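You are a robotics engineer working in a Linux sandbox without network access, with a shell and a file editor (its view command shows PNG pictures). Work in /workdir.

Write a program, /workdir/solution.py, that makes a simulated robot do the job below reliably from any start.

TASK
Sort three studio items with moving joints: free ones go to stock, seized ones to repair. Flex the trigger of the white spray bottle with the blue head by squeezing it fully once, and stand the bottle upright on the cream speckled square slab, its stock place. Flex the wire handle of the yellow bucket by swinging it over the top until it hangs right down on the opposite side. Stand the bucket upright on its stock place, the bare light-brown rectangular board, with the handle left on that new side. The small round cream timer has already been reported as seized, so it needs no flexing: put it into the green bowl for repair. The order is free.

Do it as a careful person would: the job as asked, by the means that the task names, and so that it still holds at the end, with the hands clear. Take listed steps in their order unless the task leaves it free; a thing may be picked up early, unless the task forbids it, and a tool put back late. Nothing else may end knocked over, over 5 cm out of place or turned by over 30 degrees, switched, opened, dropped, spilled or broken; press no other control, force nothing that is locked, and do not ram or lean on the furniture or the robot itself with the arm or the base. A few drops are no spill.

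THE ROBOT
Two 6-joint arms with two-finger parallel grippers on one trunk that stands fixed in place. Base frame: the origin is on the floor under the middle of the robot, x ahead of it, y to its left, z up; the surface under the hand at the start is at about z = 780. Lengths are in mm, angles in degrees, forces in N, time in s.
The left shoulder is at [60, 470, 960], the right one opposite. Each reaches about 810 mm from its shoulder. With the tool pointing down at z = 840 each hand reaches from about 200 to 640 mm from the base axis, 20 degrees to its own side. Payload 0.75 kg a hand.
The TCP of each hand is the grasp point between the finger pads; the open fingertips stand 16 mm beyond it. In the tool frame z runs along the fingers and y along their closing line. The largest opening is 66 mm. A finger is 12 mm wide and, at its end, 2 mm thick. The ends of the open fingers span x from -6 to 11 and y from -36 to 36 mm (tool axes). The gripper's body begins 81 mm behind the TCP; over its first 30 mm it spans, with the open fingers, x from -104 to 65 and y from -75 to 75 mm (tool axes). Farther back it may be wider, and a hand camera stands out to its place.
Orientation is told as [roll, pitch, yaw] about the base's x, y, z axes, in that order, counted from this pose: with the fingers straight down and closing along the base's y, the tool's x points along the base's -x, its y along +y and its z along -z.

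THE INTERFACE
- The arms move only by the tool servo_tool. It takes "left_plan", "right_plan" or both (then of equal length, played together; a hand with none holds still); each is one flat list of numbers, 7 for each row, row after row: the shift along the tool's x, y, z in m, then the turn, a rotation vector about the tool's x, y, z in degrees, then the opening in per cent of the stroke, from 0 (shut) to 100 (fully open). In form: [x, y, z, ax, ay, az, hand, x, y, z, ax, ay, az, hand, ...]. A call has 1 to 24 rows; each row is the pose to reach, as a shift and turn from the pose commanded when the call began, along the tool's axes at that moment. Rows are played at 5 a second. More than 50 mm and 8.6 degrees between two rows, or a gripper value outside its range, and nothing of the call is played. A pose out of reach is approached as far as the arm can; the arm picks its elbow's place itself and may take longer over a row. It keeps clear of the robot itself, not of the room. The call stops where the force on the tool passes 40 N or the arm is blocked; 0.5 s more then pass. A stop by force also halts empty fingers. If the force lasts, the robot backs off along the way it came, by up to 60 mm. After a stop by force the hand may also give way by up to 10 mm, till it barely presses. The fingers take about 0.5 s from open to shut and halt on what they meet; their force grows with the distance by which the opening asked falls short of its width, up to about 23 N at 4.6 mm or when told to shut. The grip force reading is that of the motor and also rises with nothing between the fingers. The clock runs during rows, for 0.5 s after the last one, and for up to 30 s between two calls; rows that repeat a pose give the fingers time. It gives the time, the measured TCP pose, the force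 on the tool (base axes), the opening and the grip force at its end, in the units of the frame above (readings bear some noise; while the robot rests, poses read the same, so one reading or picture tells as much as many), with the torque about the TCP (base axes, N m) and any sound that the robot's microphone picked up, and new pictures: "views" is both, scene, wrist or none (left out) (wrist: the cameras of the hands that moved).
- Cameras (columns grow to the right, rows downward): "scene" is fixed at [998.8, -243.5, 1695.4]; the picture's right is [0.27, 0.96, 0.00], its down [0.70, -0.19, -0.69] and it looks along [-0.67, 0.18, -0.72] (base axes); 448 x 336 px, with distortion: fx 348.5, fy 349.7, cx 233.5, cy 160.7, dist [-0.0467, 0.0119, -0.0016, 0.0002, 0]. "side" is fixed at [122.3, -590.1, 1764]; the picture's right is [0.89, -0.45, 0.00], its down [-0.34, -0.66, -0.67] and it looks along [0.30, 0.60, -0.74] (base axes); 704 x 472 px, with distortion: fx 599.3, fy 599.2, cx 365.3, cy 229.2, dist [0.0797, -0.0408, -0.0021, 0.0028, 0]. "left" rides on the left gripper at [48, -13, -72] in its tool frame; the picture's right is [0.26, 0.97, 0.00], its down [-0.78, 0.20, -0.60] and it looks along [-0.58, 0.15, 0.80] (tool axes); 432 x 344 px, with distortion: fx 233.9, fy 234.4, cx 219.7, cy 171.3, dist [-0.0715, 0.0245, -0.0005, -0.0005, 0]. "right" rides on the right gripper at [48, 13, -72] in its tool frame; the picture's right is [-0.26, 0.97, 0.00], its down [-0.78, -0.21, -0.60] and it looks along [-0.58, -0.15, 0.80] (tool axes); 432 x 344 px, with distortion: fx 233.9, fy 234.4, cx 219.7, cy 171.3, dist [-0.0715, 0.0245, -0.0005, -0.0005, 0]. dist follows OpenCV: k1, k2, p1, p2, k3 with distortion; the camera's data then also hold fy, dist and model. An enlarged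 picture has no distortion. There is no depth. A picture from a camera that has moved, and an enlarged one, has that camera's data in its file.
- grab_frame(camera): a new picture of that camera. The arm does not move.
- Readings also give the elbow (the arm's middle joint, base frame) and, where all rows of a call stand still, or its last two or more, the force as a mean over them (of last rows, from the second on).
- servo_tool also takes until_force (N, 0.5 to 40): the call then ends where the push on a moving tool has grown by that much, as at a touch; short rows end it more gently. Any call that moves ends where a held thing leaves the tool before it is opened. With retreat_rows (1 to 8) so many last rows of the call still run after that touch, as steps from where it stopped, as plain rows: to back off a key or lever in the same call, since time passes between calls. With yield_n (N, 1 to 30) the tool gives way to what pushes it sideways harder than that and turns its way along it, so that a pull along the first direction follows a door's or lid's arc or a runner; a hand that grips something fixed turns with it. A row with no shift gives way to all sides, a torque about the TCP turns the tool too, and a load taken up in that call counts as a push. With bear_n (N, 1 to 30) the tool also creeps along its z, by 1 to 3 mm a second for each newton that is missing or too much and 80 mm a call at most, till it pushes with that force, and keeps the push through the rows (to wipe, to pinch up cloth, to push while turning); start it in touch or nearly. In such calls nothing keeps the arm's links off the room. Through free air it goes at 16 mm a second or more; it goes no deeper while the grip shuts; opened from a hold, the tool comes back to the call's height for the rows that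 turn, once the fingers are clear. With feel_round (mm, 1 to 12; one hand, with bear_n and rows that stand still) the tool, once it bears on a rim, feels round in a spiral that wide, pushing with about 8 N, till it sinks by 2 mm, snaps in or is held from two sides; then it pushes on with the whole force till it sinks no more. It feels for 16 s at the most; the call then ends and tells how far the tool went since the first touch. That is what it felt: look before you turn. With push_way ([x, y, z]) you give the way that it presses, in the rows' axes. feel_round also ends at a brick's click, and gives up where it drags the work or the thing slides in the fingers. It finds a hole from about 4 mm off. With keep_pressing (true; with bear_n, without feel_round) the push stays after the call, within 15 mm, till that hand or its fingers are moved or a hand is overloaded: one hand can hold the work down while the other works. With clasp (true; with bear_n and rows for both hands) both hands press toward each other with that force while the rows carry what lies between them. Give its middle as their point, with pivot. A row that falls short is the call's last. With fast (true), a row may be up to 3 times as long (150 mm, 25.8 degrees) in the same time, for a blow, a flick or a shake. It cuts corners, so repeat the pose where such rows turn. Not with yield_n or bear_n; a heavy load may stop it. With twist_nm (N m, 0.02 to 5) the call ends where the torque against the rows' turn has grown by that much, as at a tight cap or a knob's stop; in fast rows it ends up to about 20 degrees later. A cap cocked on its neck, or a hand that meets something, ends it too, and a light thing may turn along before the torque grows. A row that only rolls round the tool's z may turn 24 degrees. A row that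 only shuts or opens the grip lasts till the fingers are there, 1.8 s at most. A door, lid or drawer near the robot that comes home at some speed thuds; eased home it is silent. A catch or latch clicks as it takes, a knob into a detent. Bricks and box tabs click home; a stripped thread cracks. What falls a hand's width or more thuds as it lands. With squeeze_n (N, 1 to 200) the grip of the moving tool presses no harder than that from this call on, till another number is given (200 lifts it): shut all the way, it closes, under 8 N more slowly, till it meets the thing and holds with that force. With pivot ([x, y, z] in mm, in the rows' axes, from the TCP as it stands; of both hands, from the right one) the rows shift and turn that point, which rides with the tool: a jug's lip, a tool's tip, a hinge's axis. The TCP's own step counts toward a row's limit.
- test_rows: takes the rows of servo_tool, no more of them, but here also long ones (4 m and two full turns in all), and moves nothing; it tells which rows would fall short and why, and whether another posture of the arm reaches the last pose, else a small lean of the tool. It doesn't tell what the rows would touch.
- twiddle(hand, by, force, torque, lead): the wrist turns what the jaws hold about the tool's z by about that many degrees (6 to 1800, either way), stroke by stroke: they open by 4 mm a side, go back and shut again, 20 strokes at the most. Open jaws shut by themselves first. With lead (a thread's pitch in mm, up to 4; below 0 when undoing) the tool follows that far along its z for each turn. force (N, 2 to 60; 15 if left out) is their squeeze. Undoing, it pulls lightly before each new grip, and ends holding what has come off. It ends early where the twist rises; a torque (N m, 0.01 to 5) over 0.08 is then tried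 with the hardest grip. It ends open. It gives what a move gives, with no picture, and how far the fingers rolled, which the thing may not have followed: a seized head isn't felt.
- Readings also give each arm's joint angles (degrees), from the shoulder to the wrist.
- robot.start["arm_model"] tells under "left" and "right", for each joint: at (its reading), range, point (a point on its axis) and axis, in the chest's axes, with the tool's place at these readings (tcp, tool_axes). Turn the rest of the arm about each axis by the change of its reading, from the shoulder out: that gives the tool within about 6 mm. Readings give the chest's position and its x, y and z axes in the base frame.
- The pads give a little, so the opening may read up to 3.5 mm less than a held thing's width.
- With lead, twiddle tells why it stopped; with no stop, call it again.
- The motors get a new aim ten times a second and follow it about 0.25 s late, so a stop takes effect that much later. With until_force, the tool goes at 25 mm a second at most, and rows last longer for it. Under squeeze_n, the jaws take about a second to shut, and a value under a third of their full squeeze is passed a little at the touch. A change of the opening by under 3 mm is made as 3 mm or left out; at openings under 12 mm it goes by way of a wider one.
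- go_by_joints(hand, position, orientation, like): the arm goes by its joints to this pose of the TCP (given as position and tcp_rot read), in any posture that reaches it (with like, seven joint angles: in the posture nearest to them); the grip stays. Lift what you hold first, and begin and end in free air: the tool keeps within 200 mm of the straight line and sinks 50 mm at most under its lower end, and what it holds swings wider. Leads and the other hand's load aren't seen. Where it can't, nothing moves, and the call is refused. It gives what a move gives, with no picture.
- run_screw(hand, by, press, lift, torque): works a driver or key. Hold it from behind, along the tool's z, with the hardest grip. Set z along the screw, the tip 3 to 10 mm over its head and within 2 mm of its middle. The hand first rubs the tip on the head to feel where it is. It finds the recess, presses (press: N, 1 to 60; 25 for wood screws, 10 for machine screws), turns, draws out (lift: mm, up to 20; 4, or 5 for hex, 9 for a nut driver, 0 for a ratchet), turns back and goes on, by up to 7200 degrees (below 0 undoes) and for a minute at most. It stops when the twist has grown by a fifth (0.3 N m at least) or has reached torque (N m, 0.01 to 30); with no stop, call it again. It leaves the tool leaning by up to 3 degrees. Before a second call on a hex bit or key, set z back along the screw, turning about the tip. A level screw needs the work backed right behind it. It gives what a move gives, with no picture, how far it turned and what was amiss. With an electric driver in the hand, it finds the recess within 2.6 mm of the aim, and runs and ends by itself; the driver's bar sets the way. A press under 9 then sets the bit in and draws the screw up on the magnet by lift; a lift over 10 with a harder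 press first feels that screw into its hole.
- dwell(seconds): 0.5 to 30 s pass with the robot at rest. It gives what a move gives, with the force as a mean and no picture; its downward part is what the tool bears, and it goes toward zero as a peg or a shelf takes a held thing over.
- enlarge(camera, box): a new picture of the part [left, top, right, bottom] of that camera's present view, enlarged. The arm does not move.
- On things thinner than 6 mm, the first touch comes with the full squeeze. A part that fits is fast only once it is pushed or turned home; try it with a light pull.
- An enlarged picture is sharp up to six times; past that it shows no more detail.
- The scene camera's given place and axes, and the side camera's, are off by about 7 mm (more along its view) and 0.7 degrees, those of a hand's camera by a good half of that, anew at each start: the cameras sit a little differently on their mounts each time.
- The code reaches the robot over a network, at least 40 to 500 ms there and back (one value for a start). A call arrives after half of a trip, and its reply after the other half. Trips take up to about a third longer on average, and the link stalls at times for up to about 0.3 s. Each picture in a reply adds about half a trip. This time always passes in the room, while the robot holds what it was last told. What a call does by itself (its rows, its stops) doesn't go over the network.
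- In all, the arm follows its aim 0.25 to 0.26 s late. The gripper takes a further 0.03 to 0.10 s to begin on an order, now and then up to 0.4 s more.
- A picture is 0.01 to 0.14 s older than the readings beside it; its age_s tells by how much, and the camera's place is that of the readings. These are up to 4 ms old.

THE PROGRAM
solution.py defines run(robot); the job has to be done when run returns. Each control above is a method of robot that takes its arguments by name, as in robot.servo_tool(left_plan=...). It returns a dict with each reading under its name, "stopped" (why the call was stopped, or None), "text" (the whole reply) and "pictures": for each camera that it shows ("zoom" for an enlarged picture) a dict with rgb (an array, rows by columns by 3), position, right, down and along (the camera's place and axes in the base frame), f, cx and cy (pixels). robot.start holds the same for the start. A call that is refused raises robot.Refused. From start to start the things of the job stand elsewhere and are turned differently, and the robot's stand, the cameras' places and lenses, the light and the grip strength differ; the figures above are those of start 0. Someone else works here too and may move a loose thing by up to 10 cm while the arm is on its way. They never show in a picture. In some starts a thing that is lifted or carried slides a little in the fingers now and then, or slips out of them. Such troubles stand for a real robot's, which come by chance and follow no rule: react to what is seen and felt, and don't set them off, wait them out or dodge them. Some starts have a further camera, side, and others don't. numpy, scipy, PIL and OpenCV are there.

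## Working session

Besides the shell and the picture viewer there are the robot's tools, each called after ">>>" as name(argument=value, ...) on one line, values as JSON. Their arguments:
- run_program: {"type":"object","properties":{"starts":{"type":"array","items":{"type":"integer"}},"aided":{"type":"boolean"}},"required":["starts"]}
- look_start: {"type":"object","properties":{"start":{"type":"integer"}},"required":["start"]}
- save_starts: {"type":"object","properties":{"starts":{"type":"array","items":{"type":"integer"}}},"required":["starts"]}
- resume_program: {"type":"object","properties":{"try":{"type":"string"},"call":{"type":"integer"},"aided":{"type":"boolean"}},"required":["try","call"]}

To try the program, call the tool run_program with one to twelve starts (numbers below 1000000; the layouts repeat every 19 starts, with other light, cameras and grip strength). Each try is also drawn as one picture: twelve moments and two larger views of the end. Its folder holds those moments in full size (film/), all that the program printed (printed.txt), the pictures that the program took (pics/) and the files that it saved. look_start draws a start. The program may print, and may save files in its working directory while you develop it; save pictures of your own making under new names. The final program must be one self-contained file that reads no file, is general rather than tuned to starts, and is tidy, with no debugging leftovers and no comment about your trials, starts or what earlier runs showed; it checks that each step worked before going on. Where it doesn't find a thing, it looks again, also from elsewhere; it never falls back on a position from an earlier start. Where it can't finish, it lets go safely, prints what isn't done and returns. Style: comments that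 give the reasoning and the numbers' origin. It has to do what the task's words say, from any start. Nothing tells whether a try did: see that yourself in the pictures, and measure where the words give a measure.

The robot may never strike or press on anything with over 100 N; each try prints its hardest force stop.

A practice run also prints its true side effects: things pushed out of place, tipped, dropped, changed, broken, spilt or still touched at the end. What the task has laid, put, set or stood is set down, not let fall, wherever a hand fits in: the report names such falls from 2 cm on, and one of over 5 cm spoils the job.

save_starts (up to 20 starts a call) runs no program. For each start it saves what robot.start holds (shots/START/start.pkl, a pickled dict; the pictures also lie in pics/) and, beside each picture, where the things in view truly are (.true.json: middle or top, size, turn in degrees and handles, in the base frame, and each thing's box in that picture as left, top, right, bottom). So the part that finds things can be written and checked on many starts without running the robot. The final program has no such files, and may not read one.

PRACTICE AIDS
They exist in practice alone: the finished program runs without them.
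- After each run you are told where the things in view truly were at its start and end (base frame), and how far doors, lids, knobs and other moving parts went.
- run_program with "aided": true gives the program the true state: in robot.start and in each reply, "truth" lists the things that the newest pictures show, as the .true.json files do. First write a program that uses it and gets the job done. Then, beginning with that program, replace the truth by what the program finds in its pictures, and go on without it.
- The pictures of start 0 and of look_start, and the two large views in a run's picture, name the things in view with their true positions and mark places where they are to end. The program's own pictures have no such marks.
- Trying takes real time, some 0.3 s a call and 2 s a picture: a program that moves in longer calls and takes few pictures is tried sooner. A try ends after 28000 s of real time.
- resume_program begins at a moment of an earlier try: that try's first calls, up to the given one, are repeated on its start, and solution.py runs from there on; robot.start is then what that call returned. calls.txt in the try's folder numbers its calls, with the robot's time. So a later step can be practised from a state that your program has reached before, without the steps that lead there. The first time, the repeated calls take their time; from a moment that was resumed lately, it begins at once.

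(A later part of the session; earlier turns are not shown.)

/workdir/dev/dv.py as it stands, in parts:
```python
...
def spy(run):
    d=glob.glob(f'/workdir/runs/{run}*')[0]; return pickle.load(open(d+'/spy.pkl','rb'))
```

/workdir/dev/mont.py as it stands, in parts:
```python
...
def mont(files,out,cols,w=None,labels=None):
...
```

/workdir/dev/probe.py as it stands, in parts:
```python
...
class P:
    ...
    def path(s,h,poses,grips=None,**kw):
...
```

```bash
cd /workdir/dev; cat parts/76_bucket.py; cat harness.py; cat build.sh ed.py
```

```text
# ----------------------------------------------------------------------------------------
# The bucket: its handle is raised in the loose fork of the fingers, pinched at the top for
# the carry, and let down on the other side once the bucket stands on the board
# ----------------------------------------------------------------------------------------

ROLLER_WIDTH, FORK_OPENING = 18.0, 30.0  # the width reads less behind the fingertips
FORK_DEPTH = 14.0  # how far the fingertips reach past the roller's axis
# Leaning along the roller gives the arm reach; more than this brings the camera to the wire.
TOP_SLANT = 46.0
SLANTS = (-15, -35, -55, 15, 35, 50)  # at the start; those below 0 give the camera its best view


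def fork(swing, tilt, slant, depth=FORK_DEPTH, along=0.0, ahead=0.0):
    """A station with a finger on either side of the roller. The fingers point at the hinge,
    as for a swing of `tilt`, but lean by `slant` along the roller. `along` shifts them along
    it and `ahead` the way it swings. The middle of a pad lies 4 mm off the TCP."""
    tangent, axis, radial = rot_y(tilt).T
    cos, sin = np.cos(np.radians(slant)), np.sin(np.radians(slant))
    z = sin * axis - cos * radial
    rot = np.stack([np.cross(z, tangent), -tangent, z], 1)
    return roller_at(swing) + along * axis + ahead * tangent + rot @ (-4.15, 0, depth / cos - 16), rot


def lookout(side, face, slant):
    """A station that shows the roller against the bucket's yellow. The handle hangs at `side`
    (-1 or 1) or stands up (0); `face` is the side from which the hand comes."""
    return fork(side * HANDLE_STOP, face * 60, slant, -125 * np.cos(np.radians(slant)))


def entering(side, face, slant):
    """Stations that get the roller between the open fingers: those to look from, and the rest."""
    if not side:
        return ([fork(0, face * 65, slant, depth) for depth in (-58, -25, -14, -1)],
                [fork(0, face * 65, slant)])
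    # A hanging handle is too near the wall for the fork. One fingertip lifts it past the rim,
    # toward the roller's end, where the wall curves away and leaves 5 mm more room.
    stop, level, end = side * HANDLE_STOP, side * 90, -28 * np.sign(slant)
    looks = [fork(stop, level, slant, depth, end, -15 * side) for depth in (-58, -25, -14, -1)]
    lift = [fork(side * s, level, slant, -1, end, -23 * side) for s in np.linspace(91, 72, 11)]
    return looks, lift + [fork(side * 68, side * 80, slant, FORK_DEPTH, end / 2, -23 * side),
                          fork(side * 60, side * 65, slant, FORK_DEPTH, 0, -5 * side)]


def raising(side, face, slant, tilt):
    """Rows of (swing, tilt, slant) up to the top."""
    return np.linspace((side * 60, face * 65, slant), (0, tilt, TOP_SLANT), 19)[1:]


def lowering(side, tilt):
    """Rows of (swing, tilt, slant) down to where the lower finger nears the rim."""
    return np.linspace((0, tilt, TOP_SLANT), (side * 65, side * 58, TOP_SLANT), 19)[1:]


def leaving(side):
    """The lower finger sinks on while it slides out from under the roller."""
    return [fork(side * swing, side * tilt, TOP_SLANT, depth)
            for swing, tilt, depth in np.linspace((66, 59, 12), (78, 66, -30), 10)]


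def roller_in(view, rot, shift, moves, grain):
    """(score, move): the best of `moves`, in the roller's own frame."""
    score = sweep(view, ROLLER, rot, shift, moves @ rot.T, grain)
    return score.max(), moves[np.argmax(score)]


class BucketJob(Job):
    title = "bucket handle swung over and bucket on the board"
    # The bucket's turn is told so that its handle started on side -1 and is to end on side 1.
    yaw, side = None, -1

    def attempt(self):
        self.survey.confirm("board")
        self.survey.find("bucket")
        if norm(self.survey.way("bucket", "board")) < 60:
            self.survey.find("bucket", BOARD_TOP)
        swing = self.find_handle()
        if self.side != 1 or not self.on_board():
            self.swing_over(swing, *self.plan())
            if self.find_handle() != HANDLE_STOP:
                raise Trouble("the handle does not hang on its new side")
        self.withdraw()
        self.survey.refresh("bucket")
        if not self.on_board():
            raise Trouble("the bucket is not in the middle of the board")

    def on_board(self, slack=0.0):
        """Its foot is 102 mm in radius; the board reaches 120 and 140 mm from its middle."""
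        off = self.survey.way("bucket", "board") @ rot_z(self.survey.place("board")[3])
        return abs(off[0]) < 15 + slack and abs(off[1]) < 24 + slack

    def find_handle(self):
        """Looks where the handle is likeliest, then elsewhere. Returns its swing."""
        if self.yaw is None:
            for yaw in (0, 80, -80, 180):
                if self.look_for_handle(-1, yaw, 60) is not None:
                    return -HANDLE_STOP
        else:
            for side in sorted((0, 1, -1), key=lambda side: side != self.side):
                swing = self.look_for_handle(side, self.yaw, 24)
                if swing is not None:
                    return swing
        raise Trouble("the bucket's handle is not to be seen")

    def look_for_handle(self, side, yaw, spread):
        """The handle's swing, if it is at `side` of a bucket turned within `spread` of `yaw`."""
        place = self.survey.place("bucket")[:3]
        for slant, arm, sign, face in itertools.product(
                SLANTS, self.arms_by_distance(place), (1, -1), [side] if side else (-1, 1)):
            station = lookout(sign * side, sign * face, slant)
            pose = placed_at(np.r_[place, yaw + 90 - 90 * sign], [station])
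            path = postures_for(arm.hand, pose, SPARES[1], self.survey.obstacles())
            if path:
                break
        else:
            return None
        self.set_out(arm, path[0])
        track, view = Track(BUCKET, np.r_[place, yaw]), arm.look()
        if track.update(view, 60) is None:
            raise Trouble("the bucket is no longer where it was")
        found, moves = [], np.mgrid[-8:9:4, 0:1, -8:9:4].reshape(3, -1).T.astype(float)
        for twist, swing in itertools.product(np.arange(-spread, spread + 1, 3),
                                              [side * HANDLE_STOP] if side else (-8, -4, 0, 4, 8)):
            rot, shift = Track.seen_by(view)(np.r_[track.pos, yaw + twist, track.x[4:]])
            score, _ = roller_in(view, rot, shift + rot @ roller_at(swing), moves, 4)
            found.append((score, yaw + twist, swing))
        score, yaw, swing = max(found)
        if score < 0.62:
            return None
        self.yaw, self.side = yaw, side
        self.survey.raised = None if side else yaw
        return swing

    def plan(self):
        """An arm and the fork's leans. With sign -1 all stations are taken in the bucket's
        frame turned half round. The board's far side is at the end of the arm's reach, so
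        the bucket may be turned a little on the way."""
        place, obstacles = self.survey.place("bucket")[:3], self.survey.obstacles(but="bucket")
        goal = self.survey.place("board")[:3] + BOARD_TOP * UP
        for spare, arm, sign, slant, tilt in itertools.product(
                SPARES, self.arms_by_distance(place), (1, -1), SLANTS, (-35, 35)):
            side, start = sign * self.side, np.r_[place, self.yaw + 90 - 90 * sign]
            face = side or np.sign(tilt)
            looks, lift = entering(side, face, slant)
            top = [fork(0, tilt, TOP_SLANT)]
            poses = placed_at(start, [lookout(side, face, slant)] + looks + lift[::3]
                              + [fork(*row) for row in raising(side, face, slant, tilt)[::3]] + top)
            if not postures_for(arm.hand, poses, spare, obstacles):
                continue
            down = top + [fork(*row) for row in lowering(sign, tilt)[::3]] + leaving(sign)[::3]
            for twist in (0, -15, 15, -25, 25, -35, 35, -45, 45):
                end = np.r_[goal, start[3] + twist]
                way = [placed_at(p + (0, 0, CARRY_HEIGHT, 0), top)[0] for p in between(start, end)]
                path = postures_for(arm.hand, poses + way + placed_at(end, down), spare, obstacles)
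                if path:
                    return arm, path[0], start, sign, slant, tilt, twist
        raise Trouble("no arm can take the bucket to the board")

    def swing_over(self, swing, arm, posture, start, sign, slant, tilt, twist):
        side = sign * self.side
        face = side or np.sign(tilt)
        self.set_out(arm, posture)
        track = Track(bucket_with_handle(sign * swing), start)
        self.watch(track, "bucket", 54)
        looks, lift = entering(side, face, slant)
        self.close_in(track, "bucket", looks[:-1], 1.2)
        arm.move(*track.to_hand(*looks[-1]), step=6, within=1.2)
        self.watch(track, "bucket", 8)
        self.side = 0
        self.yaw = self.survey.raised = track.yaw + 90 - 90 * sign
        self.guide(track, lift)
        arm.fingers(FORK_OPENING)
        self.turn_handle(track, raising(side, face, slant, tilt))
        for _ in range(4):
            self.carry_to_board(track, fork(0, tilt, TOP_SLANT), twist)
            twist = 0
            if self.on_board(slack=-4):
                break
        self.turn_handle(track, lowering(sign, tilt))
        self.guide(track, leaving(sign))
        self.side = 1
        arm.move(arm.pos - 40 * arm.rot[:, 2], arm.rot)

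    def guide(self, track, stations):
        path = [self.arm.q]
        for station in stations:
            goal = self.arm.joints_for(*track.to_hand(*station), path[-1])
            way = norm(forward(self.arm.hand, goal)[0] - forward(self.arm.hand, path[-1])[0])
            path += list(np.linspace(path[-1], goal, int(way / 9) + 2)[1:])
        self.arm.follow(path[1:])

    def turn_handle(self, track, rows):
        for part in np.split(rows, 3):
            self.guide(track, [fork(*row) for row in part])
            self.centre(track, part[-1][0])

    def centre(self, track, swing):
        """Corrects the track by where the roller is seen; not along its swing, though, for
        there it goes with the fingers."""
        view = self.arm.look()
        rot, shift = Track.seen_by(view)(track.x)
        rot, shift = rot @ rot_y(swing), shift + rot @ roller_at(swing)
        moves = np.mgrid[-14:15:1.6, -24:25:3, -12:13:1.6].reshape(3, -1).T
        score, move = roller_in(view, rot, shift, moves, 1.3)
        move, _, support = fit(view, ROLLER, lambda x: (rot, shift + rot @ x), move, np.zeros(3),
                               np.diag([8, 12, 8]) ** 2, 1.5)
        if score + support > 1.0:
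            track.x[:3] += rot_z(track.yaw) @ rot_y(swing) @ (move * (0, 1, 1))

    def carry_to_board(self, track, top, twist):
        arm, survey = self.arm, self.survey
        survey.confirm("board")
        way = survey.way("bucket", "board")
        rise = BOARD_TOP if norm(way) > 100 else 0.0
        arm.move(*track.to_hand(*top), step=6, within=2)
        self.pick_up("handle", ROLLER_WIDTH, CARRY_HEIGHT - BOARD_TOP + rise)
        track.x[:4] += np.r_[way + rise * UP, twist]
        pos, rot = track.to_hand(*top)
        self.carry(np.r_[pos[:2], arm.pos[2]], rot, step=11)
        self.yaw = survey.raised = self.yaw + twist
        self.set_down(pos[2])
        self.let_go(FORK_OPENING)
        self.centre(track, 0)
        if not survey.refresh("bucket", survey.place("board") + (0, 0, BOARD_TOP, 0)):
            raise Trouble("the bucket is not seen near the board")


"dev wrapper: logs what core does, with truth when aided"
import sys,os,traceback; sys.path.insert(0,'/workdir/dev')
import core
from dv import *
class Spy:
    def __init__(s,robot):
        s._r=robot; s.start=robot.start; s.Refused=robot.Refused; s.th={t['name']:t for t in robot.start.get('truth',[]) or []}; s.last=robot.start; s.n=0; s.time=robot.start['time']; s.pics=[]; s.prev={}
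    def __getattr__(s,name):
        f=getattr(s._r,name)
        def call(**kw):
            o=f(**kw); s.n+=1
            for t in o.get('truth',[]) or []: s.th[t['name']]=t
            if 'time' in o and 'left_position' in o: s.last=o
            if 'time' in o: s.time=o['time']
            if o.get('pictures'): s.pics.append((s.n,name,kw if name!='servo_tool' else {},o['pictures'],dict(s.th))); s.changes()
            if o.get('stopped'): log('STOP',o['stopped'][:110])
            if o.get('sound'): log('SOUND',o['sound'])
            return o
        return call
    def changes(s):
        for k,n in list(NAMES.items())+[('handle','reclaim bucket handle'),('trigger','trigger of the water sprayer')]:
            t=s.th.get(n)
            if t is None: continue
            v=vec(t['now']) if k in('handle','trigger') else vec(*t['centre'],t['yaw'],t.get('tilt',0))
            if k in s.prev and np.abs(v-s.prev[k]).max()>1.5: log('  TRUE',k,v); s.prev[k]=v
            s.prev.setdefault(k,v)
S=[None]; F=[None]; V=[]
def log(*a): print('%d %.0fs'%(S[0].n,S[0].time),*a,file=F[0],flush=True)
def wrapm(cls,name,after):
    f=getattr(cls,name)
    def g(self,*a,**k):
        r=f(self,*a,**k); after(self,r,*a,**k); return r
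    setattr(cls,name,g)
def name_of(shape): return next((k for k,v in THINGS.items() if v is shape),'bucket+h')
def upd(t,r,view,reach):
    log('  track',name_of(t.shape),'off',None if r is None else round(r,1),t.x,'sup %.2f'%t.support); overlay(view,[(t.shape,Track.seen_by(view)(t.x))],1).save('v%03d.jpg'%S[0].n)
wrapm(Track,'update',upd)
def sighted(s,r,cam,shape,*a):
    T=true_pose(name_of(shape),S[0].th)
    log('  sight',cam,name_of(shape),'%.2f'%r[0],r[1],'' if T is None or r[1] is None else 'err %s'%(r[1]-T)[:2])
wrapm(Survey,'sight',sighted)
def st(a): return 'p %s q %s gap %.1f grip %.1f F %s'%(a.pos,a.q.round(),a.gap,a.grip,a.force)
def fing(a,r,*x,**k):
    log('fingers',a.hand,x,k,st(a))
    if S[0].th and TRUTH[0]: S[0].grab_frame(camera=a.hand)
TRUTH=[True]
wrapm(Arm,'fingers',fing)
wrapm(Arm,'travel',lambda a,r,*x,**k:log('travel',a.hand,st(a)))
def sd(j,r,level):
    log('set_down level %.1f'%level,st(j.arm))
    if S[0].th: S[0].grab_frame(camera='scene')
wrapm(Job,'set_down',sd)
wrapm(Survey,'confirm',lambda s,r,n:log('confirm',n,r))
def pk(j,r,*a):
    log('picked',a,st(j.arm))
    if S[0].th: S[0].grab_frame(camera='scene')
wrapm(Job,'pick_up',pk)
wrapm(Job,'close_in',lambda j,r,track,name,stations,*a:log('close_in',name,'err',rot_z(-track.yaw)@(j.arm.pos-track.to_hand(*stations[-1])[0])))
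wrapm(BucketJob,'look_for_handle',lambda j,r,*a:log('look_for_handle',a,r,j.yaw,'best %.2f'%last.pop('m',0)))
wrapm(BucketJob,'plan',lambda j,r,*a:log('plan',r[0].hand,r[2:]))
_fit=core.fit; _ri=core.roller_in; last={}
def fit2(view,shape,placed,*a):
    r=_fit(view,shape,placed,*a)
    if shape is ROLLER:
        log('  roller score %.2f'%last['s'][0],last['s'][1],'->',r[0],'sup %.2f'%r[2]); overlay(view,[(shape,placed(r[0]))],1).save('v%03d.jpg'%S[0].n); V.append((S[0].n,view.rgb.astype(np.uint8),view.tint,view.covered.astype(np.uint8),view.f,view.c,placed(np.zeros(3))))
    return r
def ri2(*a): last['s']=_ri(*a); last['m']=max(last.get('m',0),last['s'][0]*(a[-1]==4)); return last['s']
core.fit=fit2; core.roller_in=ri2
def _print(*a): log('PRINT',*a); print(*a)
core.print=_print
def run(robot):
    S[0]=Spy(robot); F[0]=open('log.txt','w')
    try: core.run(S[0])
    except Exception: log(traceback.format_exc()); print(traceback.format_exc()[-400:])
    finally: pickle.dump((robot.start,S[0].pics),open('spy.pkl','wb')); pickle.dump(V,open('roller.pkl','wb'))
cat /workdir/dev/parts/*.py > /workdir/dev/core.py
def sub(f,a,b):
    f='/workdir/dev/parts/'+f if '/' not in f else f
    s=open(f).read(); assert s.count(a)==1,(f,a,s.count(a)); open(f,'w').write(s.replace(a,b))
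def cut(f,a,b,new):
    "replace from the start of a up to the start of b"
    f='/workdir/dev/parts/'+f if '/' not in f else f
    s=open(f).read(); assert s.count(a)==1,(f,a,s.count(a)); i=s.index(a); j=s.index(b,i+1) if b else len(s); open(f,'w').write(s[:i]+new+s[j:])
```

```bash
cd /workdir/runs; ls 020_start5 | head -100; cut -c1-200 020_start5/log.txt | grep -v "sight" | head -150
```

```text
calls.txt
film
film.png
log.txt
pics
printed.txt
roller.pkl
solution.py
spy.pkl
v038.jpg
v040.jpg
v042.jpg
v048.jpg
v051.jpg
v060.jpg
v062.jpg
v070.jpg
v084.jpg
v086.jpg
v088.jpg
v090.jpg
v093.jpg
v462.jpg
v464.jpg
v466.jpg
v468.jpg
v471.jpg
v473.jpg
v479.jpg
v484.jpg
v486.jpg
v488.jpg
v506.jpg
v540.jpg
v586.jpg
v591.jpg
v594.jpg
v596.jpg
v598.jpg
v600.jpg
v605.jpg
v610.jpg
v612.jpg
v614.jpg
v656.jpg
v661.jpg
32 0s confirm bowl True
37 16s travel left p [ 255.5  221.3 1001.2] q [ 52.  -7. 109.   0.  78.   0.] gap 66.0 grip 0.0 F [1.  0.4 7.2]
38 16s   track timer off 17.6 [307.6 148.3 779.9 -51.7   1.    1.7  -0.1] sup 0.75
40 18s   track timer off 3.1 [309.4 150.3 781.3 -51.8   0.7   1.8   0.5] sup 0.94
42 20s   track timer off 1.8 [309.5 152.1 781.3 -51.7   1.    2.1   0.9] sup 0.97
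48 25s   track timer off 0.5 [309.5 151.9 781.7 -51.6   1.    2.1   0.8] sup 0.99
48 25s close_in timer err [ 0.2  0.3 -0.6]
51 28s   track timer off 0.6 [309.1 151.4 781.7 -51.6   1.    2.    0.8] sup 0.97
53 32s fingers left (0,) {} p [310.4 151.7 818.5] q [ 52.  23. 108.  -1.  47.   1.] gap 60.9 grip 31.5 F [-3.9  4.9  5.6]
56 36s picked ('timer', 62.0, 78.5) p [309.7 151.7 897.6] q [ 52.  14. 103.  -1.  60.   0.] gap 60.9 grip 32.0 F [ 0.7 -0.8 -9.1]
57 36s   TRUE timer [313. 159. 876. 102.   0.]
60 42s   TRUE timer [381. 394. 876. 142.   2.]
60 42s   track bowl off 8.5 [373.5 402.2 781.  -11.6   0.4   2.2   0.8] sup 0.64
62 44s   TRUE timer [373. 402. 865. 142.   2.]
62 44s   track bowl off 1.6 [372.8 400.7 780.6 -11.5   0.    2.2   1.1] sup 0.67
62 44s close_in bowl err [ 0.5  0.3 -0. ]
64 49s STOP stopped in row 11 (left hand): the force on the tool changed by as much as was asked; the commanded pose now l
64 49s set_down level 823.6 p [375.7 401.1 824.3] q [ 12.  10. 128.  -0.  39.   0.] gap 61.0 grip 32.1 F [ 1.  -1.2  0.3]
65 49s   TRUE timer [375. 403. 805. 143.   1.]
66 51s fingers left (66.0,) {} p [372.8 401.8 824.2] q [ 12.  10. 128.  -0.  40.   0.] gap 66.0 grip 0.0 F [-3.4 -0.4 -1.1]
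70 55s   track bowl off 3.9 [370.7 397.6 781.  -11.5  -0.9   2.4   1.6] sup 1.00
70 55s   track timer off 6.6 [379.4 401.2 787.  -11.6  -0.4   1.3   1.1] sup 0.91
72 59s travel left p [ 297.3  470.5 1161.6] q [ -0. -20.  91.   0. 109.  -0.] gap 66.0 grip 0.0 F [ -8.8  -0.4 -10.9]
72 59s PRINT done: timer into the bowl
74 59s confirm slab True
83 75s travel left p [438.5  14.1 957.3] q [ 69.  42.  81.  85. -71. -57.] gap 66.0 grip 0.1 F [-7.5 15.1  3.6]
84 75s   track bottle off 15.6 [556.7  -7.5 789.5  89.3  -4.    0.3   0.9] sup 0.88
86 77s   track bottle off 2.3 [556.8  -6.2 787.7  89.4  -4.1   0.6   1.1] sup 0.79
88 78s   track bottle off 0.5 [556.7  -6.2 787.2  89.5  -4.3   0.7   1. ] sup 0.76
90 79s   track bottle off 0.6 [556.6  -6.4 786.6  89.5  -4.4   0.7   0.9] sup 0.71
93 82s   track bottle off 0.6 [556.2  -6.1 786.3  89.5  -4.6   0.7   0.9] sup 0.70
93 82s close_in bottle err [-0.  -0.6  1. ]
97 88s fingers left (0,) {} p [553.2   9.9 947.3] q [ 58.  54.  61.  81. -60. -68.] gap 50.8 grip 31.8 F [ 0.  -3.   4.3]
98 88s   TRUE bottle [570.  20. 882. -91.   0.]
98 88s   TRUE trigger [22.]
99 90s fingers left (0,) {} p [553.2   9.9 947.3] q [ 58.  54.  61.  81. -60. -68.] gap 50.8 grip 31.6 F [ 0.3 -1.2  4.4]
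101 92s fingers left (66.0,) {} p [554.2  11.  946.8] q [ 58.  54.  61.  81. -60. -69.] gap 66.0 grip 0.7 F [ 1.8 -2.9  3.1]
102 92s   TRUE bottle [571.  13. 882. -90.   0.]
102 92s   TRUE trigger [0.5]
107 108s travel left p [ 295.   471.1 1159.4] q [ -1. -21.  92.   1. 109.  -1.] gap 65.8 grip 0.1 F [-0.5 -0.5 -2.3]
108 108s   TRUE bottle [592.  -5. 813. -70.  95.]
109 108s confirm slab True
117 114s travel left p [ 207.2  323.8 1160.6] q [ 45. -19.  91.  -0. 118.   0.] gap 65.8 grip 0.1 F [-4.   4.  -6.9]
129 122s travel left p [ 299.   469.2 1160.8] q [  0. -19.  90.  -0. 109.  -0.] gap 65.8 grip 0.2 F [-6.  -1.6 -6.7]
130 124s travel right p [ 204.7 -327.5 1161.1] q [ 45. -20.  91.  -0. 119.  -0.] gap 66.0 grip 0.0 F [-3.8 -6.7 -9.5]
142 131s travel right p [ 303.7 -467.5 1157.1] q [  0. -19.  90.   0. 109.   1.] gap 66.0 grip 0.0 F [-2.7  1.4 -1.9]
143 132s travel left p [ 261.4  416.6 1161.2] q [ 15. -19.  90.   0. 119.  -0.] gap 65.8 grip 0.0 F [ 1.4 -0.5  4.2]
155 139s travel left p [ 300.3  471.9 1156.6] q [ -0. -19.  91.  -0. 109.  -1.] gap 65.8 grip 0.1 F [ 8.9 -1.4  7.6]
156 141s travel right p [ 257.8 -416.3 1160.1] q [ 15. -19.  91.  -0. 119.   0.] gap 66.0 grip 0.1 F [7.9 0.7 5.1]
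165 146s travel right p [ 299.5 -468.9 1157.6] q [ -0. -19.  91.   0. 109.   0.] gap 66.0 grip 0.1 F [ 0.6  0.2 -6.9]
165 146s PRINT spray bottle flexed and on the slab: the bottle is not to be seen; looking again
167 146s confirm slab True
175 152s travel left p [ 204.4  321.7 1161. ] q [ 46. -19.  91.  -0. 119.   1.] gap 65.8 grip 0.0 F [ 5.8 -4.4  1.6]
186 158s travel left p [ 299.3  472.2 1157.3] q [ -1. -20.  91.   1. 109.  -2.] gap 65.8 grip 0.0 F [-1.4 -1.9 -4.1]
187 161s travel right p [ 203.4 -328.  1164.3] q [ 45. -20.  91.  -1. 119.  -0.] gap 66.0 grip 0.1 F [-2.8 -4.4 -9. ]
199 168s travel right p [ 302.7 -464.  1158. ] q [  1. -19.  91.   0. 108.   1.] gap 66.0 grip 0.1 F [2.  1.6 8.4]
200 169s travel left p [ 261.2  415.3 1163.5] q [ 15. -19.  90.  -0. 119.   0.] gap 65.8 grip 0.0 F [ -7.7   2.8 -10.4]
211 176s travel left p [ 301.8  468.9 1154.9] q [  0. -19.  91.   0. 109.   0.] gap 65.8 grip 0.0 F [12.4 -1.  10.6]
212 177s travel right p [ 257.3 -417.9 1159.8] q [ 15. -19.  91.  -0. 119.   0.] gap 66.0 grip 0.1 F [5.9 0.7 4.8]
220 182s travel right p [ 299.8 -469.6 1156.5] q [ -0. -19.  91.   0. 109.  -0.] gap 66.0 grip 0.1 F [-1.7  1.  -7.2]
220 182s PRINT spray bottle flexed and on the slab: the bottle is not to be seen; looking again
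222 182s confirm slab True
229 187s travel left p [ 204.8  324.3 1162.8] q [ 46. -19.  90.  -0. 119.   0.] gap 65.8 grip 0.1 F [ 3.1 -0.2 -6. ]
241 195s travel left p [ 298.9  470.7 1157.9] q [ -1. -20.  91.   1. 109.  -1.] gap 65.8 grip 0.1 F [ 6.3 -0.5  7.8]
242 197s travel right p [ 203.4 -327.1 1163.7] q [ 46. -20.  91.  -1. 119.   0.] gap 66.0 grip 0.1 F [ -3.5  -5.7 -11.9]
254 204s travel right p [ 301.5 -468.1 1159.9] q [  0. -19.  90.   0. 109.   0.] gap 66.0 grip 0.0 F [-5.6  1.1 -2.3]
255 206s travel left p [ 259.9  417.8 1160.8] q [ 15. -19.  91.  -0. 119.  -0.] gap 65.8 grip 0.2 F [ -7.9   3.4 -10. ]
267 212s travel left p [ 298.8  468.9 1159. ] q [  0. -19.  91.  -0. 110.  -0.] gap 65.8 grip 0.2 F [-0.8 -0.3 -3.4]
268 214s travel right p [ 260.2 -417.4 1157.3] q [ 15. -19.  91.  -0. 118.  -0.] gap 66.0 grip 0.1 F [12.4  1.4  9.2]
277 219s travel right p [ 300.  -468.3 1155.8] q [  0. -20.  92.   0. 108.   0.] gap 66.0 grip 0.2 F [ 2.8  1.3 -4.2]
277 219s PRINT spray bottle flexed and on the slab: the bottle is not to be seen; looking again
279 219s confirm slab True
287 224s travel left p [ 206.4  323.6 1161.4] q [ 45. -19.  90.  -0. 119.  -0.] gap 65.8 grip 0.1 F [ 7.4 -6.6  7.3]
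299 231s travel left p [ 299.   472.3 1155.9] q [ -1. -20.  91.   0. 109.  -1.] gap 65.8 grip 0.1 F [ 8.2 -0.7  6.6]
300 234s travel right p [ 204.6 -325.9 1162.2] q [ 45. -20.  91.  -0. 119.  -0.] gap 66.0 grip 0.1 F [ -5.5  -7.1 -12.6]
312 240s travel right p [ 303.7 -467.6 1159.1] q [  0. -18.  90.   0. 109.   1.] gap 66.0 grip 0.1 F [3.3 0.5 5.5]
313 242s travel left p [ 258.2  417.  1161.6] q [ 15. -20.  91.   0. 119.   0.] gap 65.8 grip 0.1 F [-7.7  3.  -9.3]
325 248s travel left p [ 300.4  468.8 1160. ] q [  1. -19.  90.  -0. 109.  -0.] gap 65.8 grip 0.1 F [-8.1 -0.7 -7.2]
326 250s travel right p [ 257.1 -417.8 1159.5] q [ 15. -20.  92.   0. 119.  -0.] gap 66.0 grip 0.0 F [12.6  2.1  8.9]
336 255s travel right p [ 297.7 -469.9 1156.6] q [ -0. -20.  91.   0. 109.   0.] gap 66.0 grip 0.1 F [-2.6  2.2 -5.1]
336 255s PRINT spray bottle flexed and on the slab: the bottle is not to be seen; looking again
338 255s confirm slab True
347 262s travel left p [ 205.8  323.5 1160.7] q [ 45. -19.  91.   0. 119.  -0.] gap 65.8 grip 0.0 F [ 8.5 -6.2  6.3]
359 269s travel left p [ 299.5  471.7 1156.5] q [ -1. -19.  91.   0. 109.  -0.] gap 65.8 grip 0.1 F [ 2.4 -1.3  0. ]
360 271s travel right p [ 203.5 -324.7 1163.2] q [ 46. -20.  91.  -0. 119.   0.] gap 66.0 grip 0.1 F [ -5.3  -7.7 -12.6]
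371 277s travel right p [ 301.3 -465.4 1156. ] q [  1. -19.  91.   0. 109.   1.] gap 66.0 grip 0.1 F [7.4 1.2 9.9]
372 279s travel left p [ 260.4  418.5 1163.4] q [ 15. -19.  90.  -0. 119.  -0.] gap 65.8 grip 0.0 F [-5.6  2.  -8.2]
384 286s travel left p [ 298.5  469.1 1157.8] q [  0. -19.  91.   0. 109.  -0.] gap 65.8 grip 0.1 F [-0.2 -1.3  4.1]
385 287s travel right p [ 257.  -418.5 1160.6] q [ 15. -19.  91.  -0. 119.   0.] gap 66.0 grip 0.1 F [ 6.2 -0.8 -1.1]
394 292s travel right p [ 300.9 -470.7 1160.3] q [ -0. -19.  90.   0. 109.  -0.] gap 66.0 grip 0.1 F [-6.4  1.3 -9.8]
394 292s PRINT spray bottle flexed and on the slab: the bottle is not to be seen; looking again
396 292s confirm slab True
405 298s travel left p [ 207.1  322.3 1160. ] q [ 45. -19.  91.   0. 119.  -0.] gap 65.8 grip 0.0 F [ 2.7 -0.8  3.7]
417 305s travel left p [ 298.   472.3 1155.1] q [ -1. -19.  92.   0. 109.  -1.] gap 65.8 grip 0.0 F [ 5.  -0.5 -0.6]
418 308s travel right p [ 204.9 -327.1 1162.4] q [ 45. -20.  91.  -0. 119.   0.] gap 66.0 grip 0.1 F [ 0.  -1.9  1.6]
429 314s travel right p [ 302.3 -464.9 1159.2] q [  1. -19.  90.   0. 109.   0.] gap 66.0 grip 0.0 F [-3.3  1.6 -4.2]
430 316s travel left p [ 259.   417.4 1164.7] q [ 15. -20.  90.  -0. 119.   0.] gap 65.8 grip 0.1 F [ -8.5   3.7 -11.8]
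443 323s travel left p [ 298.8  469.5 1155.6] q [  0. -20.  92.   0. 109.  -0.] gap 65.8 grip 0.0 F [ 2.6 -1.5  6.9]
444 324s travel right p [ 260.2 -417.1 1160.5] q [ 15. -19.  91.   0. 119.   0.] gap 66.0 grip 0.0 F [9.4 1.3 7.4]
454 330s travel right p [ 299.2 -468.6 1157.1] q [  0. -20.  91.   0. 109.   0.] gap 66.0 grip 0.0 F [10.4  0.7  9.3]
454 330s PRINT spray bottle flexed and on the slab: the bottle is not to be seen; looking again
454 330s PRINT NOT done: spray bottle flexed and on the slab
456 330s confirm board True
461 335s travel right p [ 208.1 -251.  1084.6] q [ 94. -14. 121. -56. 100.  17.] gap 66.0 grip 0.0 F [0.9 1.9 6.5]
462 335s   track bucket off 37.3 [ 482.6 -325.1  775.5    0.     0.7   -0.     0.4] sup 0.72
462 335s look_for_handle (-1, 0, 60) -93.0 -6 best 0.83
462 335s plan right (array([ 472.7, -289.5,  780.4,   -6. ]), 1, -15, -35, -25)
463 337s travel right p [ 214.3 -221.5 1085.4] q [ 91.  -6. 112. -55. 102.  17.] gap 66.0 grip 0.0 F [  0.5 -12.7  -4.1]
464 337s   track bucket+h off 39.2 [ 480.5 -327.9  781.2   -5.1    1.    -1.    -0.5] sup 0.70
466 339s   track bucket+h off 11.4 [ 482.4 -318.1  786.7   -2.3    0.2   -0.6   -0.7] sup 0.53
468 341s   track bucket+h off 5.2 [ 485.1 -322.4  785.6   -4.7   -0.3   -0.1   -0.7] sup 0.56
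471 343s   track bucket+h off 1.3 [ 485.  -321.3  784.8   -4.8   -0.4    0.3   -0.7] sup 0.56
473 344s   track bucket+h off 0.2 [ 485.1 -321.1  784.8   -4.8   -0.4    0.5   -0.7] sup 0.57
473 344s close_in bucket err [-0.5 -0.6  0.9]
479 351s   track bucket+h off 1.8 [ 485.8 -319.5  784.4   -4.5   -0.4    0.6   -0.4] sup 0.56
481 357s fingers right (30.0,) {} p [ 360.9 -304.1 1106.1] q [ 60. -16. 121. -69.  75.   4.] gap 30.1 grip 0.8 F [ 0.3  3.9 -7.7]
482 357s   TRUE bucket [ 479. -294.  912.  -87.    0.]
482 357s   TRUE handle [57.4]
484 359s   TRUE handle [37.7]
484 359s   roller score 0.58 [ -1.2   0.  -12. ] -> [ -0.6   0.7 -15.1] sup 0.71
486 362s   TRUE handle [18.6]
486 362s   roller score 0.61 [-4.4 18.   0.8] -> [-5.3 16.9  1.4] sup 0.63
488 365s   TRUE handle [-3.2]
488 365s   roller score 0.50 [  2. -18.   4.] -> [  0.2 -18.7   4.2] sup 0.40
490 365s confirm board True
492 368s fingers right (0,) {} p [ 496.8 -297.7 1164.6] q [   6.   -2.   90.   48.   60. -108.] gap 16.7 grip 32.0 F [12.8  2.5  3.9]
493 368s   TRUE handle [-4.8]
495 372s picked ('handle', 18.0, 32.0) p [ 497.7 -296.9 1194.9] q [   6.   -1.   83.   46.   65. -103.] gap 16.5 grip 32.2 F [ 4.4 -0.3 -7.5]
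496 372s   TRUE bucket [ 479. -291.  944.  -87.    0.]
502 386s STOP stopped in row 15 (right hand): the force on the tool changed by as much as was asked; the commanded pose now 
502 386s set_down level 1172.5 p [ 416.   -35.4 1164.7] q [ 58.   9.  76. -31.  44.  -6.] gap 16.7 grip 32.1 F [ -8.4 -15.4 -12.6]
503 386s   TRUE bucket [ 385.   -1.  923. -113.    2.]
503 386s   TRUE handle [-8.2]
504 388s fingers right (30.0,) {} p [ 416.2  -35.3 1165.3] q [ 58.   9.  76. -31.  44.  -6.] gap 29.6 grip 0.0 F [ -6.2 -11.2  -7.3]
505 388s   TRUE bucket [ 386.    3.  919. -112.    0.]
505 388s   TRUE handle [-13.7]
506 388s   roller score 0.50 [ 5.2 18.  -8.8] -> [ 6.5 17.4 -7.9] sup 0.50
522 388s confirm board True
528 401s fingers right (0,) {} p [ 424.9  -17.7 1157.9] q [ 58.  14.  69. -29.  49.  -9.] gap 19.6 grip 32.2 F [ 7.2 11.3  2. ]
529 401s   TRUE bucket [ 354.   24.  919. -116.    0.]
529 401s   TRUE handle [-30.9]
532 405s picked ('handle', 18.0, 25.0) p [ 425.4  -16.3 1183.6] q [ 58.  16.  62. -27.  53. -12.] gap 19.6 grip 32.4 F [ 1.9  2.8 -9.2]
533 405s   TRUE bucket [ 373.   26.  938. -118.    2.]
533 405s   TRUE handle [-25.3]
536 411s STOP stopped in row 11 (right hand): the force on the tool changed by as much as was asked; the commanded pose now 
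536 411s set_down level 1164.6 p [ 436.1  -51.3 1167.5] q [ 55.   8.  77. -28.  42.  -9.] gap 19.6 grip 32.0 F [ -7.3 -10.9  -9.9]
537 411s   TRUE bottle [594.  -5. 813. -70.  95.]
537 411s   TRUE bucket [ 383.   -9.  921. -120.    1.]
538 413s fingers right (30.0,) {} p [ 436.1  -51.3 1167.9] q [ 55.   8.  77. -28.  42.  -9.] gap 29.6 grip 0.0 F [-5.5 -7.7 -5.9]
539 413s   TRUE bucket [ 384.   -8.  919. -120.    0.]
```

```bash
cd /workdir/runs/020_start5; sed -n 84,112p calls.txt | cut -c1-220; ls pics | sed -n 1,400p | awk 'NR>30 && NR<75' | tr '\n' ' '; ls film; cat printed.txt | head -30
```

```text
84 75.1 s grab_frame
85 76.7 s servo_tool
86 76.8 s grab_frame
87 78.1 s servo_tool
88 78.2 s grab_frame
89 79.4 s servo_tool
90 79.5 s grab_frame
91 80.7 s servo_tool
92 81.7 s servo_tool
93 81.8 s grab_frame
94 83.3 s servo_tool
95 84.7 s servo_tool
96 85.8 s servo_tool
97 88.0 s servo_tool
98 88.1 s grab_frame
99 89.8 s servo_tool
100 89.9 s grab_frame
101 91.8 s servo_tool
102 91.9 s grab_frame
103 93.6 s servo_tool
104 95.8 s servo_tool
105 101.4 s servo_tool
106 106.8 s servo_tool
107 108.4 s servo_tool
108 108.5 s grab_frame
109 108.7 s enlarge
110 108.9 s grab_frame
111 109.6 s enlarge
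112 109.9 s enlarge
012_zoom.json 012_zoom.png 013_zoom.json 013_zoom.png 014_zoom.json 014_zoom.png 015_scene.json 015_scene.png 016_zoom.json 016_zoom.png 017_side.json 017_side.png 018_zoom.json 018_zoom.png 019_scene.json 019_scene.png 020_zoom.json 020_zoom.png 021_side.json 021_side.png 022_zoom.json 022_zoom.png 023_scene.json 023_scene.png 024_zoom.json 024_zoom.png 025_zoom.json 025_zoom.png 026_zoom.json 026_zoom.png 027_side.json 027_side.png 028_zoom.json 028_zoom.png 029_zoom.json 029_zoom.png 030_zoom.json 030_zoom.png 031_scene.json 031_scene.png 032_zoom.json 032_zoom.png 033_scene.json 033_scene.png 00_0s.png
01_49s.png
02_162s.png
03_219s.png
04_273s.png
05_325s.png
06_390s.png
07_413s.png
08_431s.png
09_486s.png
10_505s.png
11_534s.png
done: timer into the bowl
spray bottle flexed and on the slab: the bottle is not to be seen; looking again
spray bottle flexed and on the slab: the bottle is not to be seen; looking again
spray bottle flexed and on the slab: the bottle is not to be seen; looking again
spray bottle flexed and on the slab: the bottle is not to be seen; looking again
spray bottle flexed and on the slab: the bottle is not to be seen; looking again
spray bottle flexed and on the slab: the bottle is not to be seen; looking again
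NOT done: spray bottle flexed and on the slab
bucket handle swung over and bucket on the board: the fingers missed the handle; looking again
bucket handle swung over and bucket on the board: the fingers missed the handle; looking again
done: bucket handle swung over and bucket on the board
```

```bash
cd /workdir/runs/020_start5; cat ../../dev/mont.py; cat ../../dev/dv.py; grep -n "TRUE\|sight" log.txt | sed -n 1,40p | cut -c1-150
```

```text
import sys
from PIL import Image, ImageDraw
def mont(files,out,cols,w=None,labels=None):
    ims=[Image.open(f).convert('RGB') if isinstance(f,str) else f for f in files]
    if w: ims=[im.resize((w,int(im.height*w/im.width)),Image.LANCZOS) for im in ims]
    W=max(i.width for i in ims);H=max(i.height for i in ims)
    rows=(len(ims)+cols-1)//cols
    M=Image.new('RGB',(W*cols,H*rows))
    for k,im in enumerate(ims):
        M.paste(im,((k%cols)*W,(k//cols)*H))
        l=labels[k] if labels else (files[k][-28:] if isinstance(files[k],str) else str(k))
        ImageDraw.Draw(M).text(((k%cols)*W+3,(k//cols)*H+3),l,fill=(255,0,0))
    M.save(out)
if __name__=='__main__':
    mont(sys.argv[4:],sys.argv[1],int(sys.argv[2]),int(sys.argv[3]) or None)
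from core import *
import json,pickle,glob,time
from PIL import Image
from mont import mont
np.set_printoptions(precision=1,suppress=True,linewidth=170)
NAMES={'timer':'kitchen timer','bowl':'scrap bowl','slab':'kiln shelf','board':'spare board','bottle':'water sprayer','bucket':'reclaim bucket'}
SHAPES={'timer':TIMER,'bowl':BOWL,'slab':SLAB,'board':BOARD,'bottle':BOTTLE,'bucket':BUCKET}
def true_pose(name,th):
    t=th.get(NAMES[name])
    if t is None: return None
    c=vec(*t['centre'][:2],t['foot_top_z'][0]); yaw=t['yaw']
    if name=='bottle': yaw+=180; c-=rot_z(yaw)[:,0]*13
    if name in('board','bucket'): yaw+=90
    return vec(*c,wrap(yaw))
def start(i):
    s=pickle.load(open(f'/workdir/shots/{i}/start.pkl','rb')); th={}
    for f in glob.glob(f'/workdir/shots/{i}/pics/*.true.json'):
        for t in json.load(open(f))['things']: th[t['name']]=t
    return s,th
def loadpic(path):
    p=json.load(open(path.replace('.png','.json'))); p['rgb']=np.array(Image.open(path).convert('RGB')); return p
def overlay(view,items,scale=2,crop=None):
    im=cv2.resize(view.rgb.clip(0,255).astype(np.uint8),None,fx=scale,fy=scale,interpolation=cv2.INTER_CUBIC); allp=[]
    for shape,(rot,shift) in items:
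        pts,n,names=outline(view,shape,rot,shift,200*len(shape.parts)**.5); uv=view.pixels(pts@rot.T+shift); allp.append(uv)
        for u in uv:
            if np.abs(u).max()<3000: cv2.circle(im,tuple(int(round(scale*(v+.5)-.5)) for v in u),1,(255,0,0),-1)
    im=Image.fromarray(im)
    if crop:
        uv=np.concatenate(allp); ins=np.all((uv>0)&(uv<view.size),1); uv=uv[ins] if ins.sum()>3 else np.array([[0,0],view.size]); c=(uv.min(0)+uv.max(0))/2*scale; h=max(np.ptp(uv,axis=0).max()*scale*.6,40); im=im.crop(tuple(int(v) for v in(c[0]-h,c[1]-h,c[0]+h,c[1]+h))).resize((crop,crop))
    return im
def rot_of(rpy): return Rotation.from_euler('xyz',rpy,degrees=True).as_matrix()@TOOL_DOWN
def eye_of(s,hand): return Eye(s['pictures'][hand],vec(*s[hand+'_position']),rot_of(s[hand+'_tcp_rot']),66)
def spy(run):
    d=glob.glob(f'/workdir/runs/{run}*')[0]; return pickle.load(open(d+'/spy.pkl','rb'))
1:2 0s   sight scene timer 0.94 [296.3 152.9 780.    4.5] err [-16.7  -7.1]
2:4 0s   sight side timer 0.95 [304.9 176.1 780.1   1.4] err [-8.1 16.1]
3:6 0s   sight scene bowl 0.89 [357.5 394.3 780.4  -0.1] err [-15.5  -5.7]
4:8 0s   sight side bowl 0.83 [364.1 421.6 780.3   3.4] err [-8.9 21.6]
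5:10 0s   sight scene bottle 0.78 [558.7  -4.8 779.7  89.9] err [-11.3  -4.8]
6:14 0s   sight side bottle 0.68 [566.   11.7 780.4  90.6] err [-4.  11.7]
7:16 0s   sight scene slab 0.92 [496.4 214.8 779.7   0.2] err [-13.6  -5.2]
8:18 0s   sight side slab 0.80 [505.3 236.5 780.6   0.4] err [-4.7 16.5]
9:20 0s   sight scene bucket 0.92 [ 468.4 -296.8  780.6   -5.1] err [-11.6  -6.8]
10:22 0s   sight side bucket 0.82 [ 477.1 -282.1  780.3    3.9] err [-2.9  7.9]
11:26 0s   sight scene board 0.66 [386.1 -34.3 781.    0. ] err [-13.9  -4.3]
12:30 0s   sight side board 0.55 [395.4 -15.7 780.3   0.8] err [-4.6 14.3]
14:34 0s   sight scene timer 0.93 [296.3 152.9 780.1   8. ] err [-16.7  -7.1]
15:36 0s   sight side timer 0.96 [304.8 176.1 780.    8.9] err [-8.2 16.1]
25:57 36s   TRUE timer [313. 159. 876. 102.   0.]
26:60 42s   TRUE timer [381. 394. 876. 142.   2.]
28:62 44s   TRUE timer [373. 402. 865. 142.   2.]
33:65 49s   TRUE timer [375. 403. 805. 143.   1.]
40:76 59s   sight scene bottle 0.81 [558.7  -4.8 779.7  89.9] err [-11.3  -4.8]
41:80 59s   sight side bottle 0.68 [566.   11.7 780.4  90.6] err [-4.  11.7]
50:98 88s   TRUE bottle [570.  20. 882. -91.   0.]
51:98 88s   TRUE trigger [22.]
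54:102 92s   TRUE bottle [571.  13. 882. -90.   0.]
55:102 92s   TRUE trigger [0.5]
57:108 108s   TRUE bottle [592.  -5. 813. -70.  95.]
59:112 108s   sight scene bottle 0.29 [718.1 107.7 780.  278.3] err [121.7 124.9]
60:116 108s   sight side bottle 0.35 [716.5 -49.4 779.7 271.5] err [120.  -32.2]
62:121 114s   sight left bottle 0.34 [665.9 253.5 780.  165.4] err [ 69.4 270.7]
63:124 114s   sight scene bottle 0.27 [701.6  64.9 780.   74.4] err [105.1  82.1]
64:128 114s   sight side bottle 0.37 [727.6 -72.2 779.9 105.8] err [131.1 -55. ]
67:134 124s   sight right bottle 0.17 [602.6 -10.  779.8  61.1] err [6.1 7.2]
68:137 124s   sight scene bottle 0.24 [717.2 108.6 779.9 275.2] err [120.8 125.9]
69:141 124s   sight side bottle 0.38 [726.7 -72.1 779.9 104.7] err [130.3 -54.9]
72:147 132s   sight left bottle 0.25 [717.1 345.4 780.  130.9] err [120.6 362.6]
73:150 132s   sight scene bottle 0.26 [716.4 115.1 780.  274.5] err [120.  132.3]
74:154 132s   sight side bottle 0.36 [728.7 -72.4 780.  107.1] err [132.3 -55.1]
77:157 141s   sight right bottle 0.00 None 
78:160 141s   sight scene bottle 0.28 [702.1  64.9 780.   75.1] err [105.7  82.1]
79:164 141s   sight side bottle 0.37 [727.4 -71.9 779.9 106. ] err [131.  -54.7]
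83:170 146s   sight scene bottle 0.27 [717.  110.  779.9 274.5] err [120.5 127.2]
```

```bash
cd /workdir; cat > solution.py <<'E'
def run(robot):
    robot.grab_frame(camera="left"); robot.grab_frame(camera="scene"); robot.dwell(seconds=2)
E
head -3 runs/020_start5/calls.txt
```

```text
1 0.3 s grab_frame
2 0.5 s enlarge
3 0.8 s grab_frame
```

>>> resume_program(try="020_start5", call=104, aided=true)

```text
start 5: the program ran to its end; ended at 99 s after 3 calls; force stops 0; side effects: mister is still touched; picture: runs/021_start5/film.png
truly, at the start (base frame, mm): kitchen timer middle [313.0, 160.0, 797.0], turned 102.0 degrees; scrap bowl middle [373.0, 400.0, 806.0], turned 15.0 degrees; reclaim bucket handle middle [347.0, -290.0, 1018.0], turned to 93.0 degrees (shut 93.0, open -93.0); trigger of the water sprayer middle [570.0, 42.0, 939.0], turned to -0.0 degrees (shut 0.0, open 22.0); water sprayer middle [570.0, 13.0, 882.0], turned -90.0 degrees; kiln shelf middle [510.0, 220.0, 785.0], turned -90.0 degrees; reclaim bucket middle [480.0, -290.0, 912.0], turned -90.0 degrees; spare board middle [400.0, -30.0, 783.0], turned -90.0 degrees
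truly, at the end (base frame, mm): kitchen timer middle [375.0, 404.0, 804.0], turned 143.0 degrees; scrap bowl middle [373.0, 400.0, 806.0], turned 15.0 degrees; reclaim bucket handle middle [347.0, -290.0, 1018.0], turned to 93.0 degrees (shut 93.0, open -93.0); trigger of the water sprayer middle [484.0, 43.0, 934.0], turned to -0.0 degrees (shut 0.0, open 22.0); water sprayer middle [512.0, 14.0, 884.0], turned -86.0 degrees; kiln shelf middle [510.0, 220.0, 785.0], turned -90.0 degrees; reclaim bucket middle [480.0, -290.0, 912.0], turned -90.0 degrees; spare board middle [400.0, -30.0, 783.0], turned -90.0 degrees; clay slab middle [778.0, -46.0, 796.0], turned -90.0 degrees; sgraffito tool middle [773.0, 124.0, 794.0], turned -80.0 degrees; ware board middle [777.0, -58.0, 783.0], turned -90.0 degrees; paper pattern middle [720.0, 240.0, 781.0], its own corners [[591.0, 277.0, 780.0], [668.0, 119.0, 780.0], [839.0, 202.0, 786.0], [777.0, 330.0, 787.0]], 100% lying open; pencil middle [772.0, 151.0, 784.0], turned -33.0 degrees; dial middle [375.0, 404.0, 835.0], turned to 0.0 degrees (shut 0.0, open 355.0); slip brush middle [752.0, -242.0, 841.0], turned -56.0 degrees; slip cup middle [792.0, -242.0, 808.0], turned -90.0 degrees
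truly, parts that move: reclaim bucket handle turns from 93 (shut) to -93 (open) degrees: 93 at the start, 93 to 93 on the way, 93 at the end; trigger of the water sprayer turns from 0 (shut) to 22 (open) degrees: -0 at the start, -0 to 22 on the way, -0 at the end; dial turns from 0 (shut) to 355 (open) degrees: 0 at the start, 0 to 0 on the way, 0 at the end
```

```bash
cd /workdir/runs; ls 021_start5/pics; python3 - <<'E'
import sys; sys.path.insert(0,'/workdir/dev')
from dv import *
s,p=spy('020_start5')
ims=[];lab=[]
for n,name,kw,pics,th in p:
    if n in(90,93,98,102):
        ims.append(Image.fromarray(pics['left']['rgb'].astype(np.uint8))); lab.append(str(n))
import glob
f=sorted(glob.glob('021_start5/pics/*left.png'))[-1]; ims.append(Image.open(f)); lab.append('104')
f=sorted(glob.glob('021_start5/pics/*scene.png'))[-1]; ims.append(Image.open(f)); lab.append('104')
mont(ims,'/workdir/dev/m.png',3,560,lab)
E
```

```text
122_left.json
122_left.png
123_scene.json
123_scene.png
```

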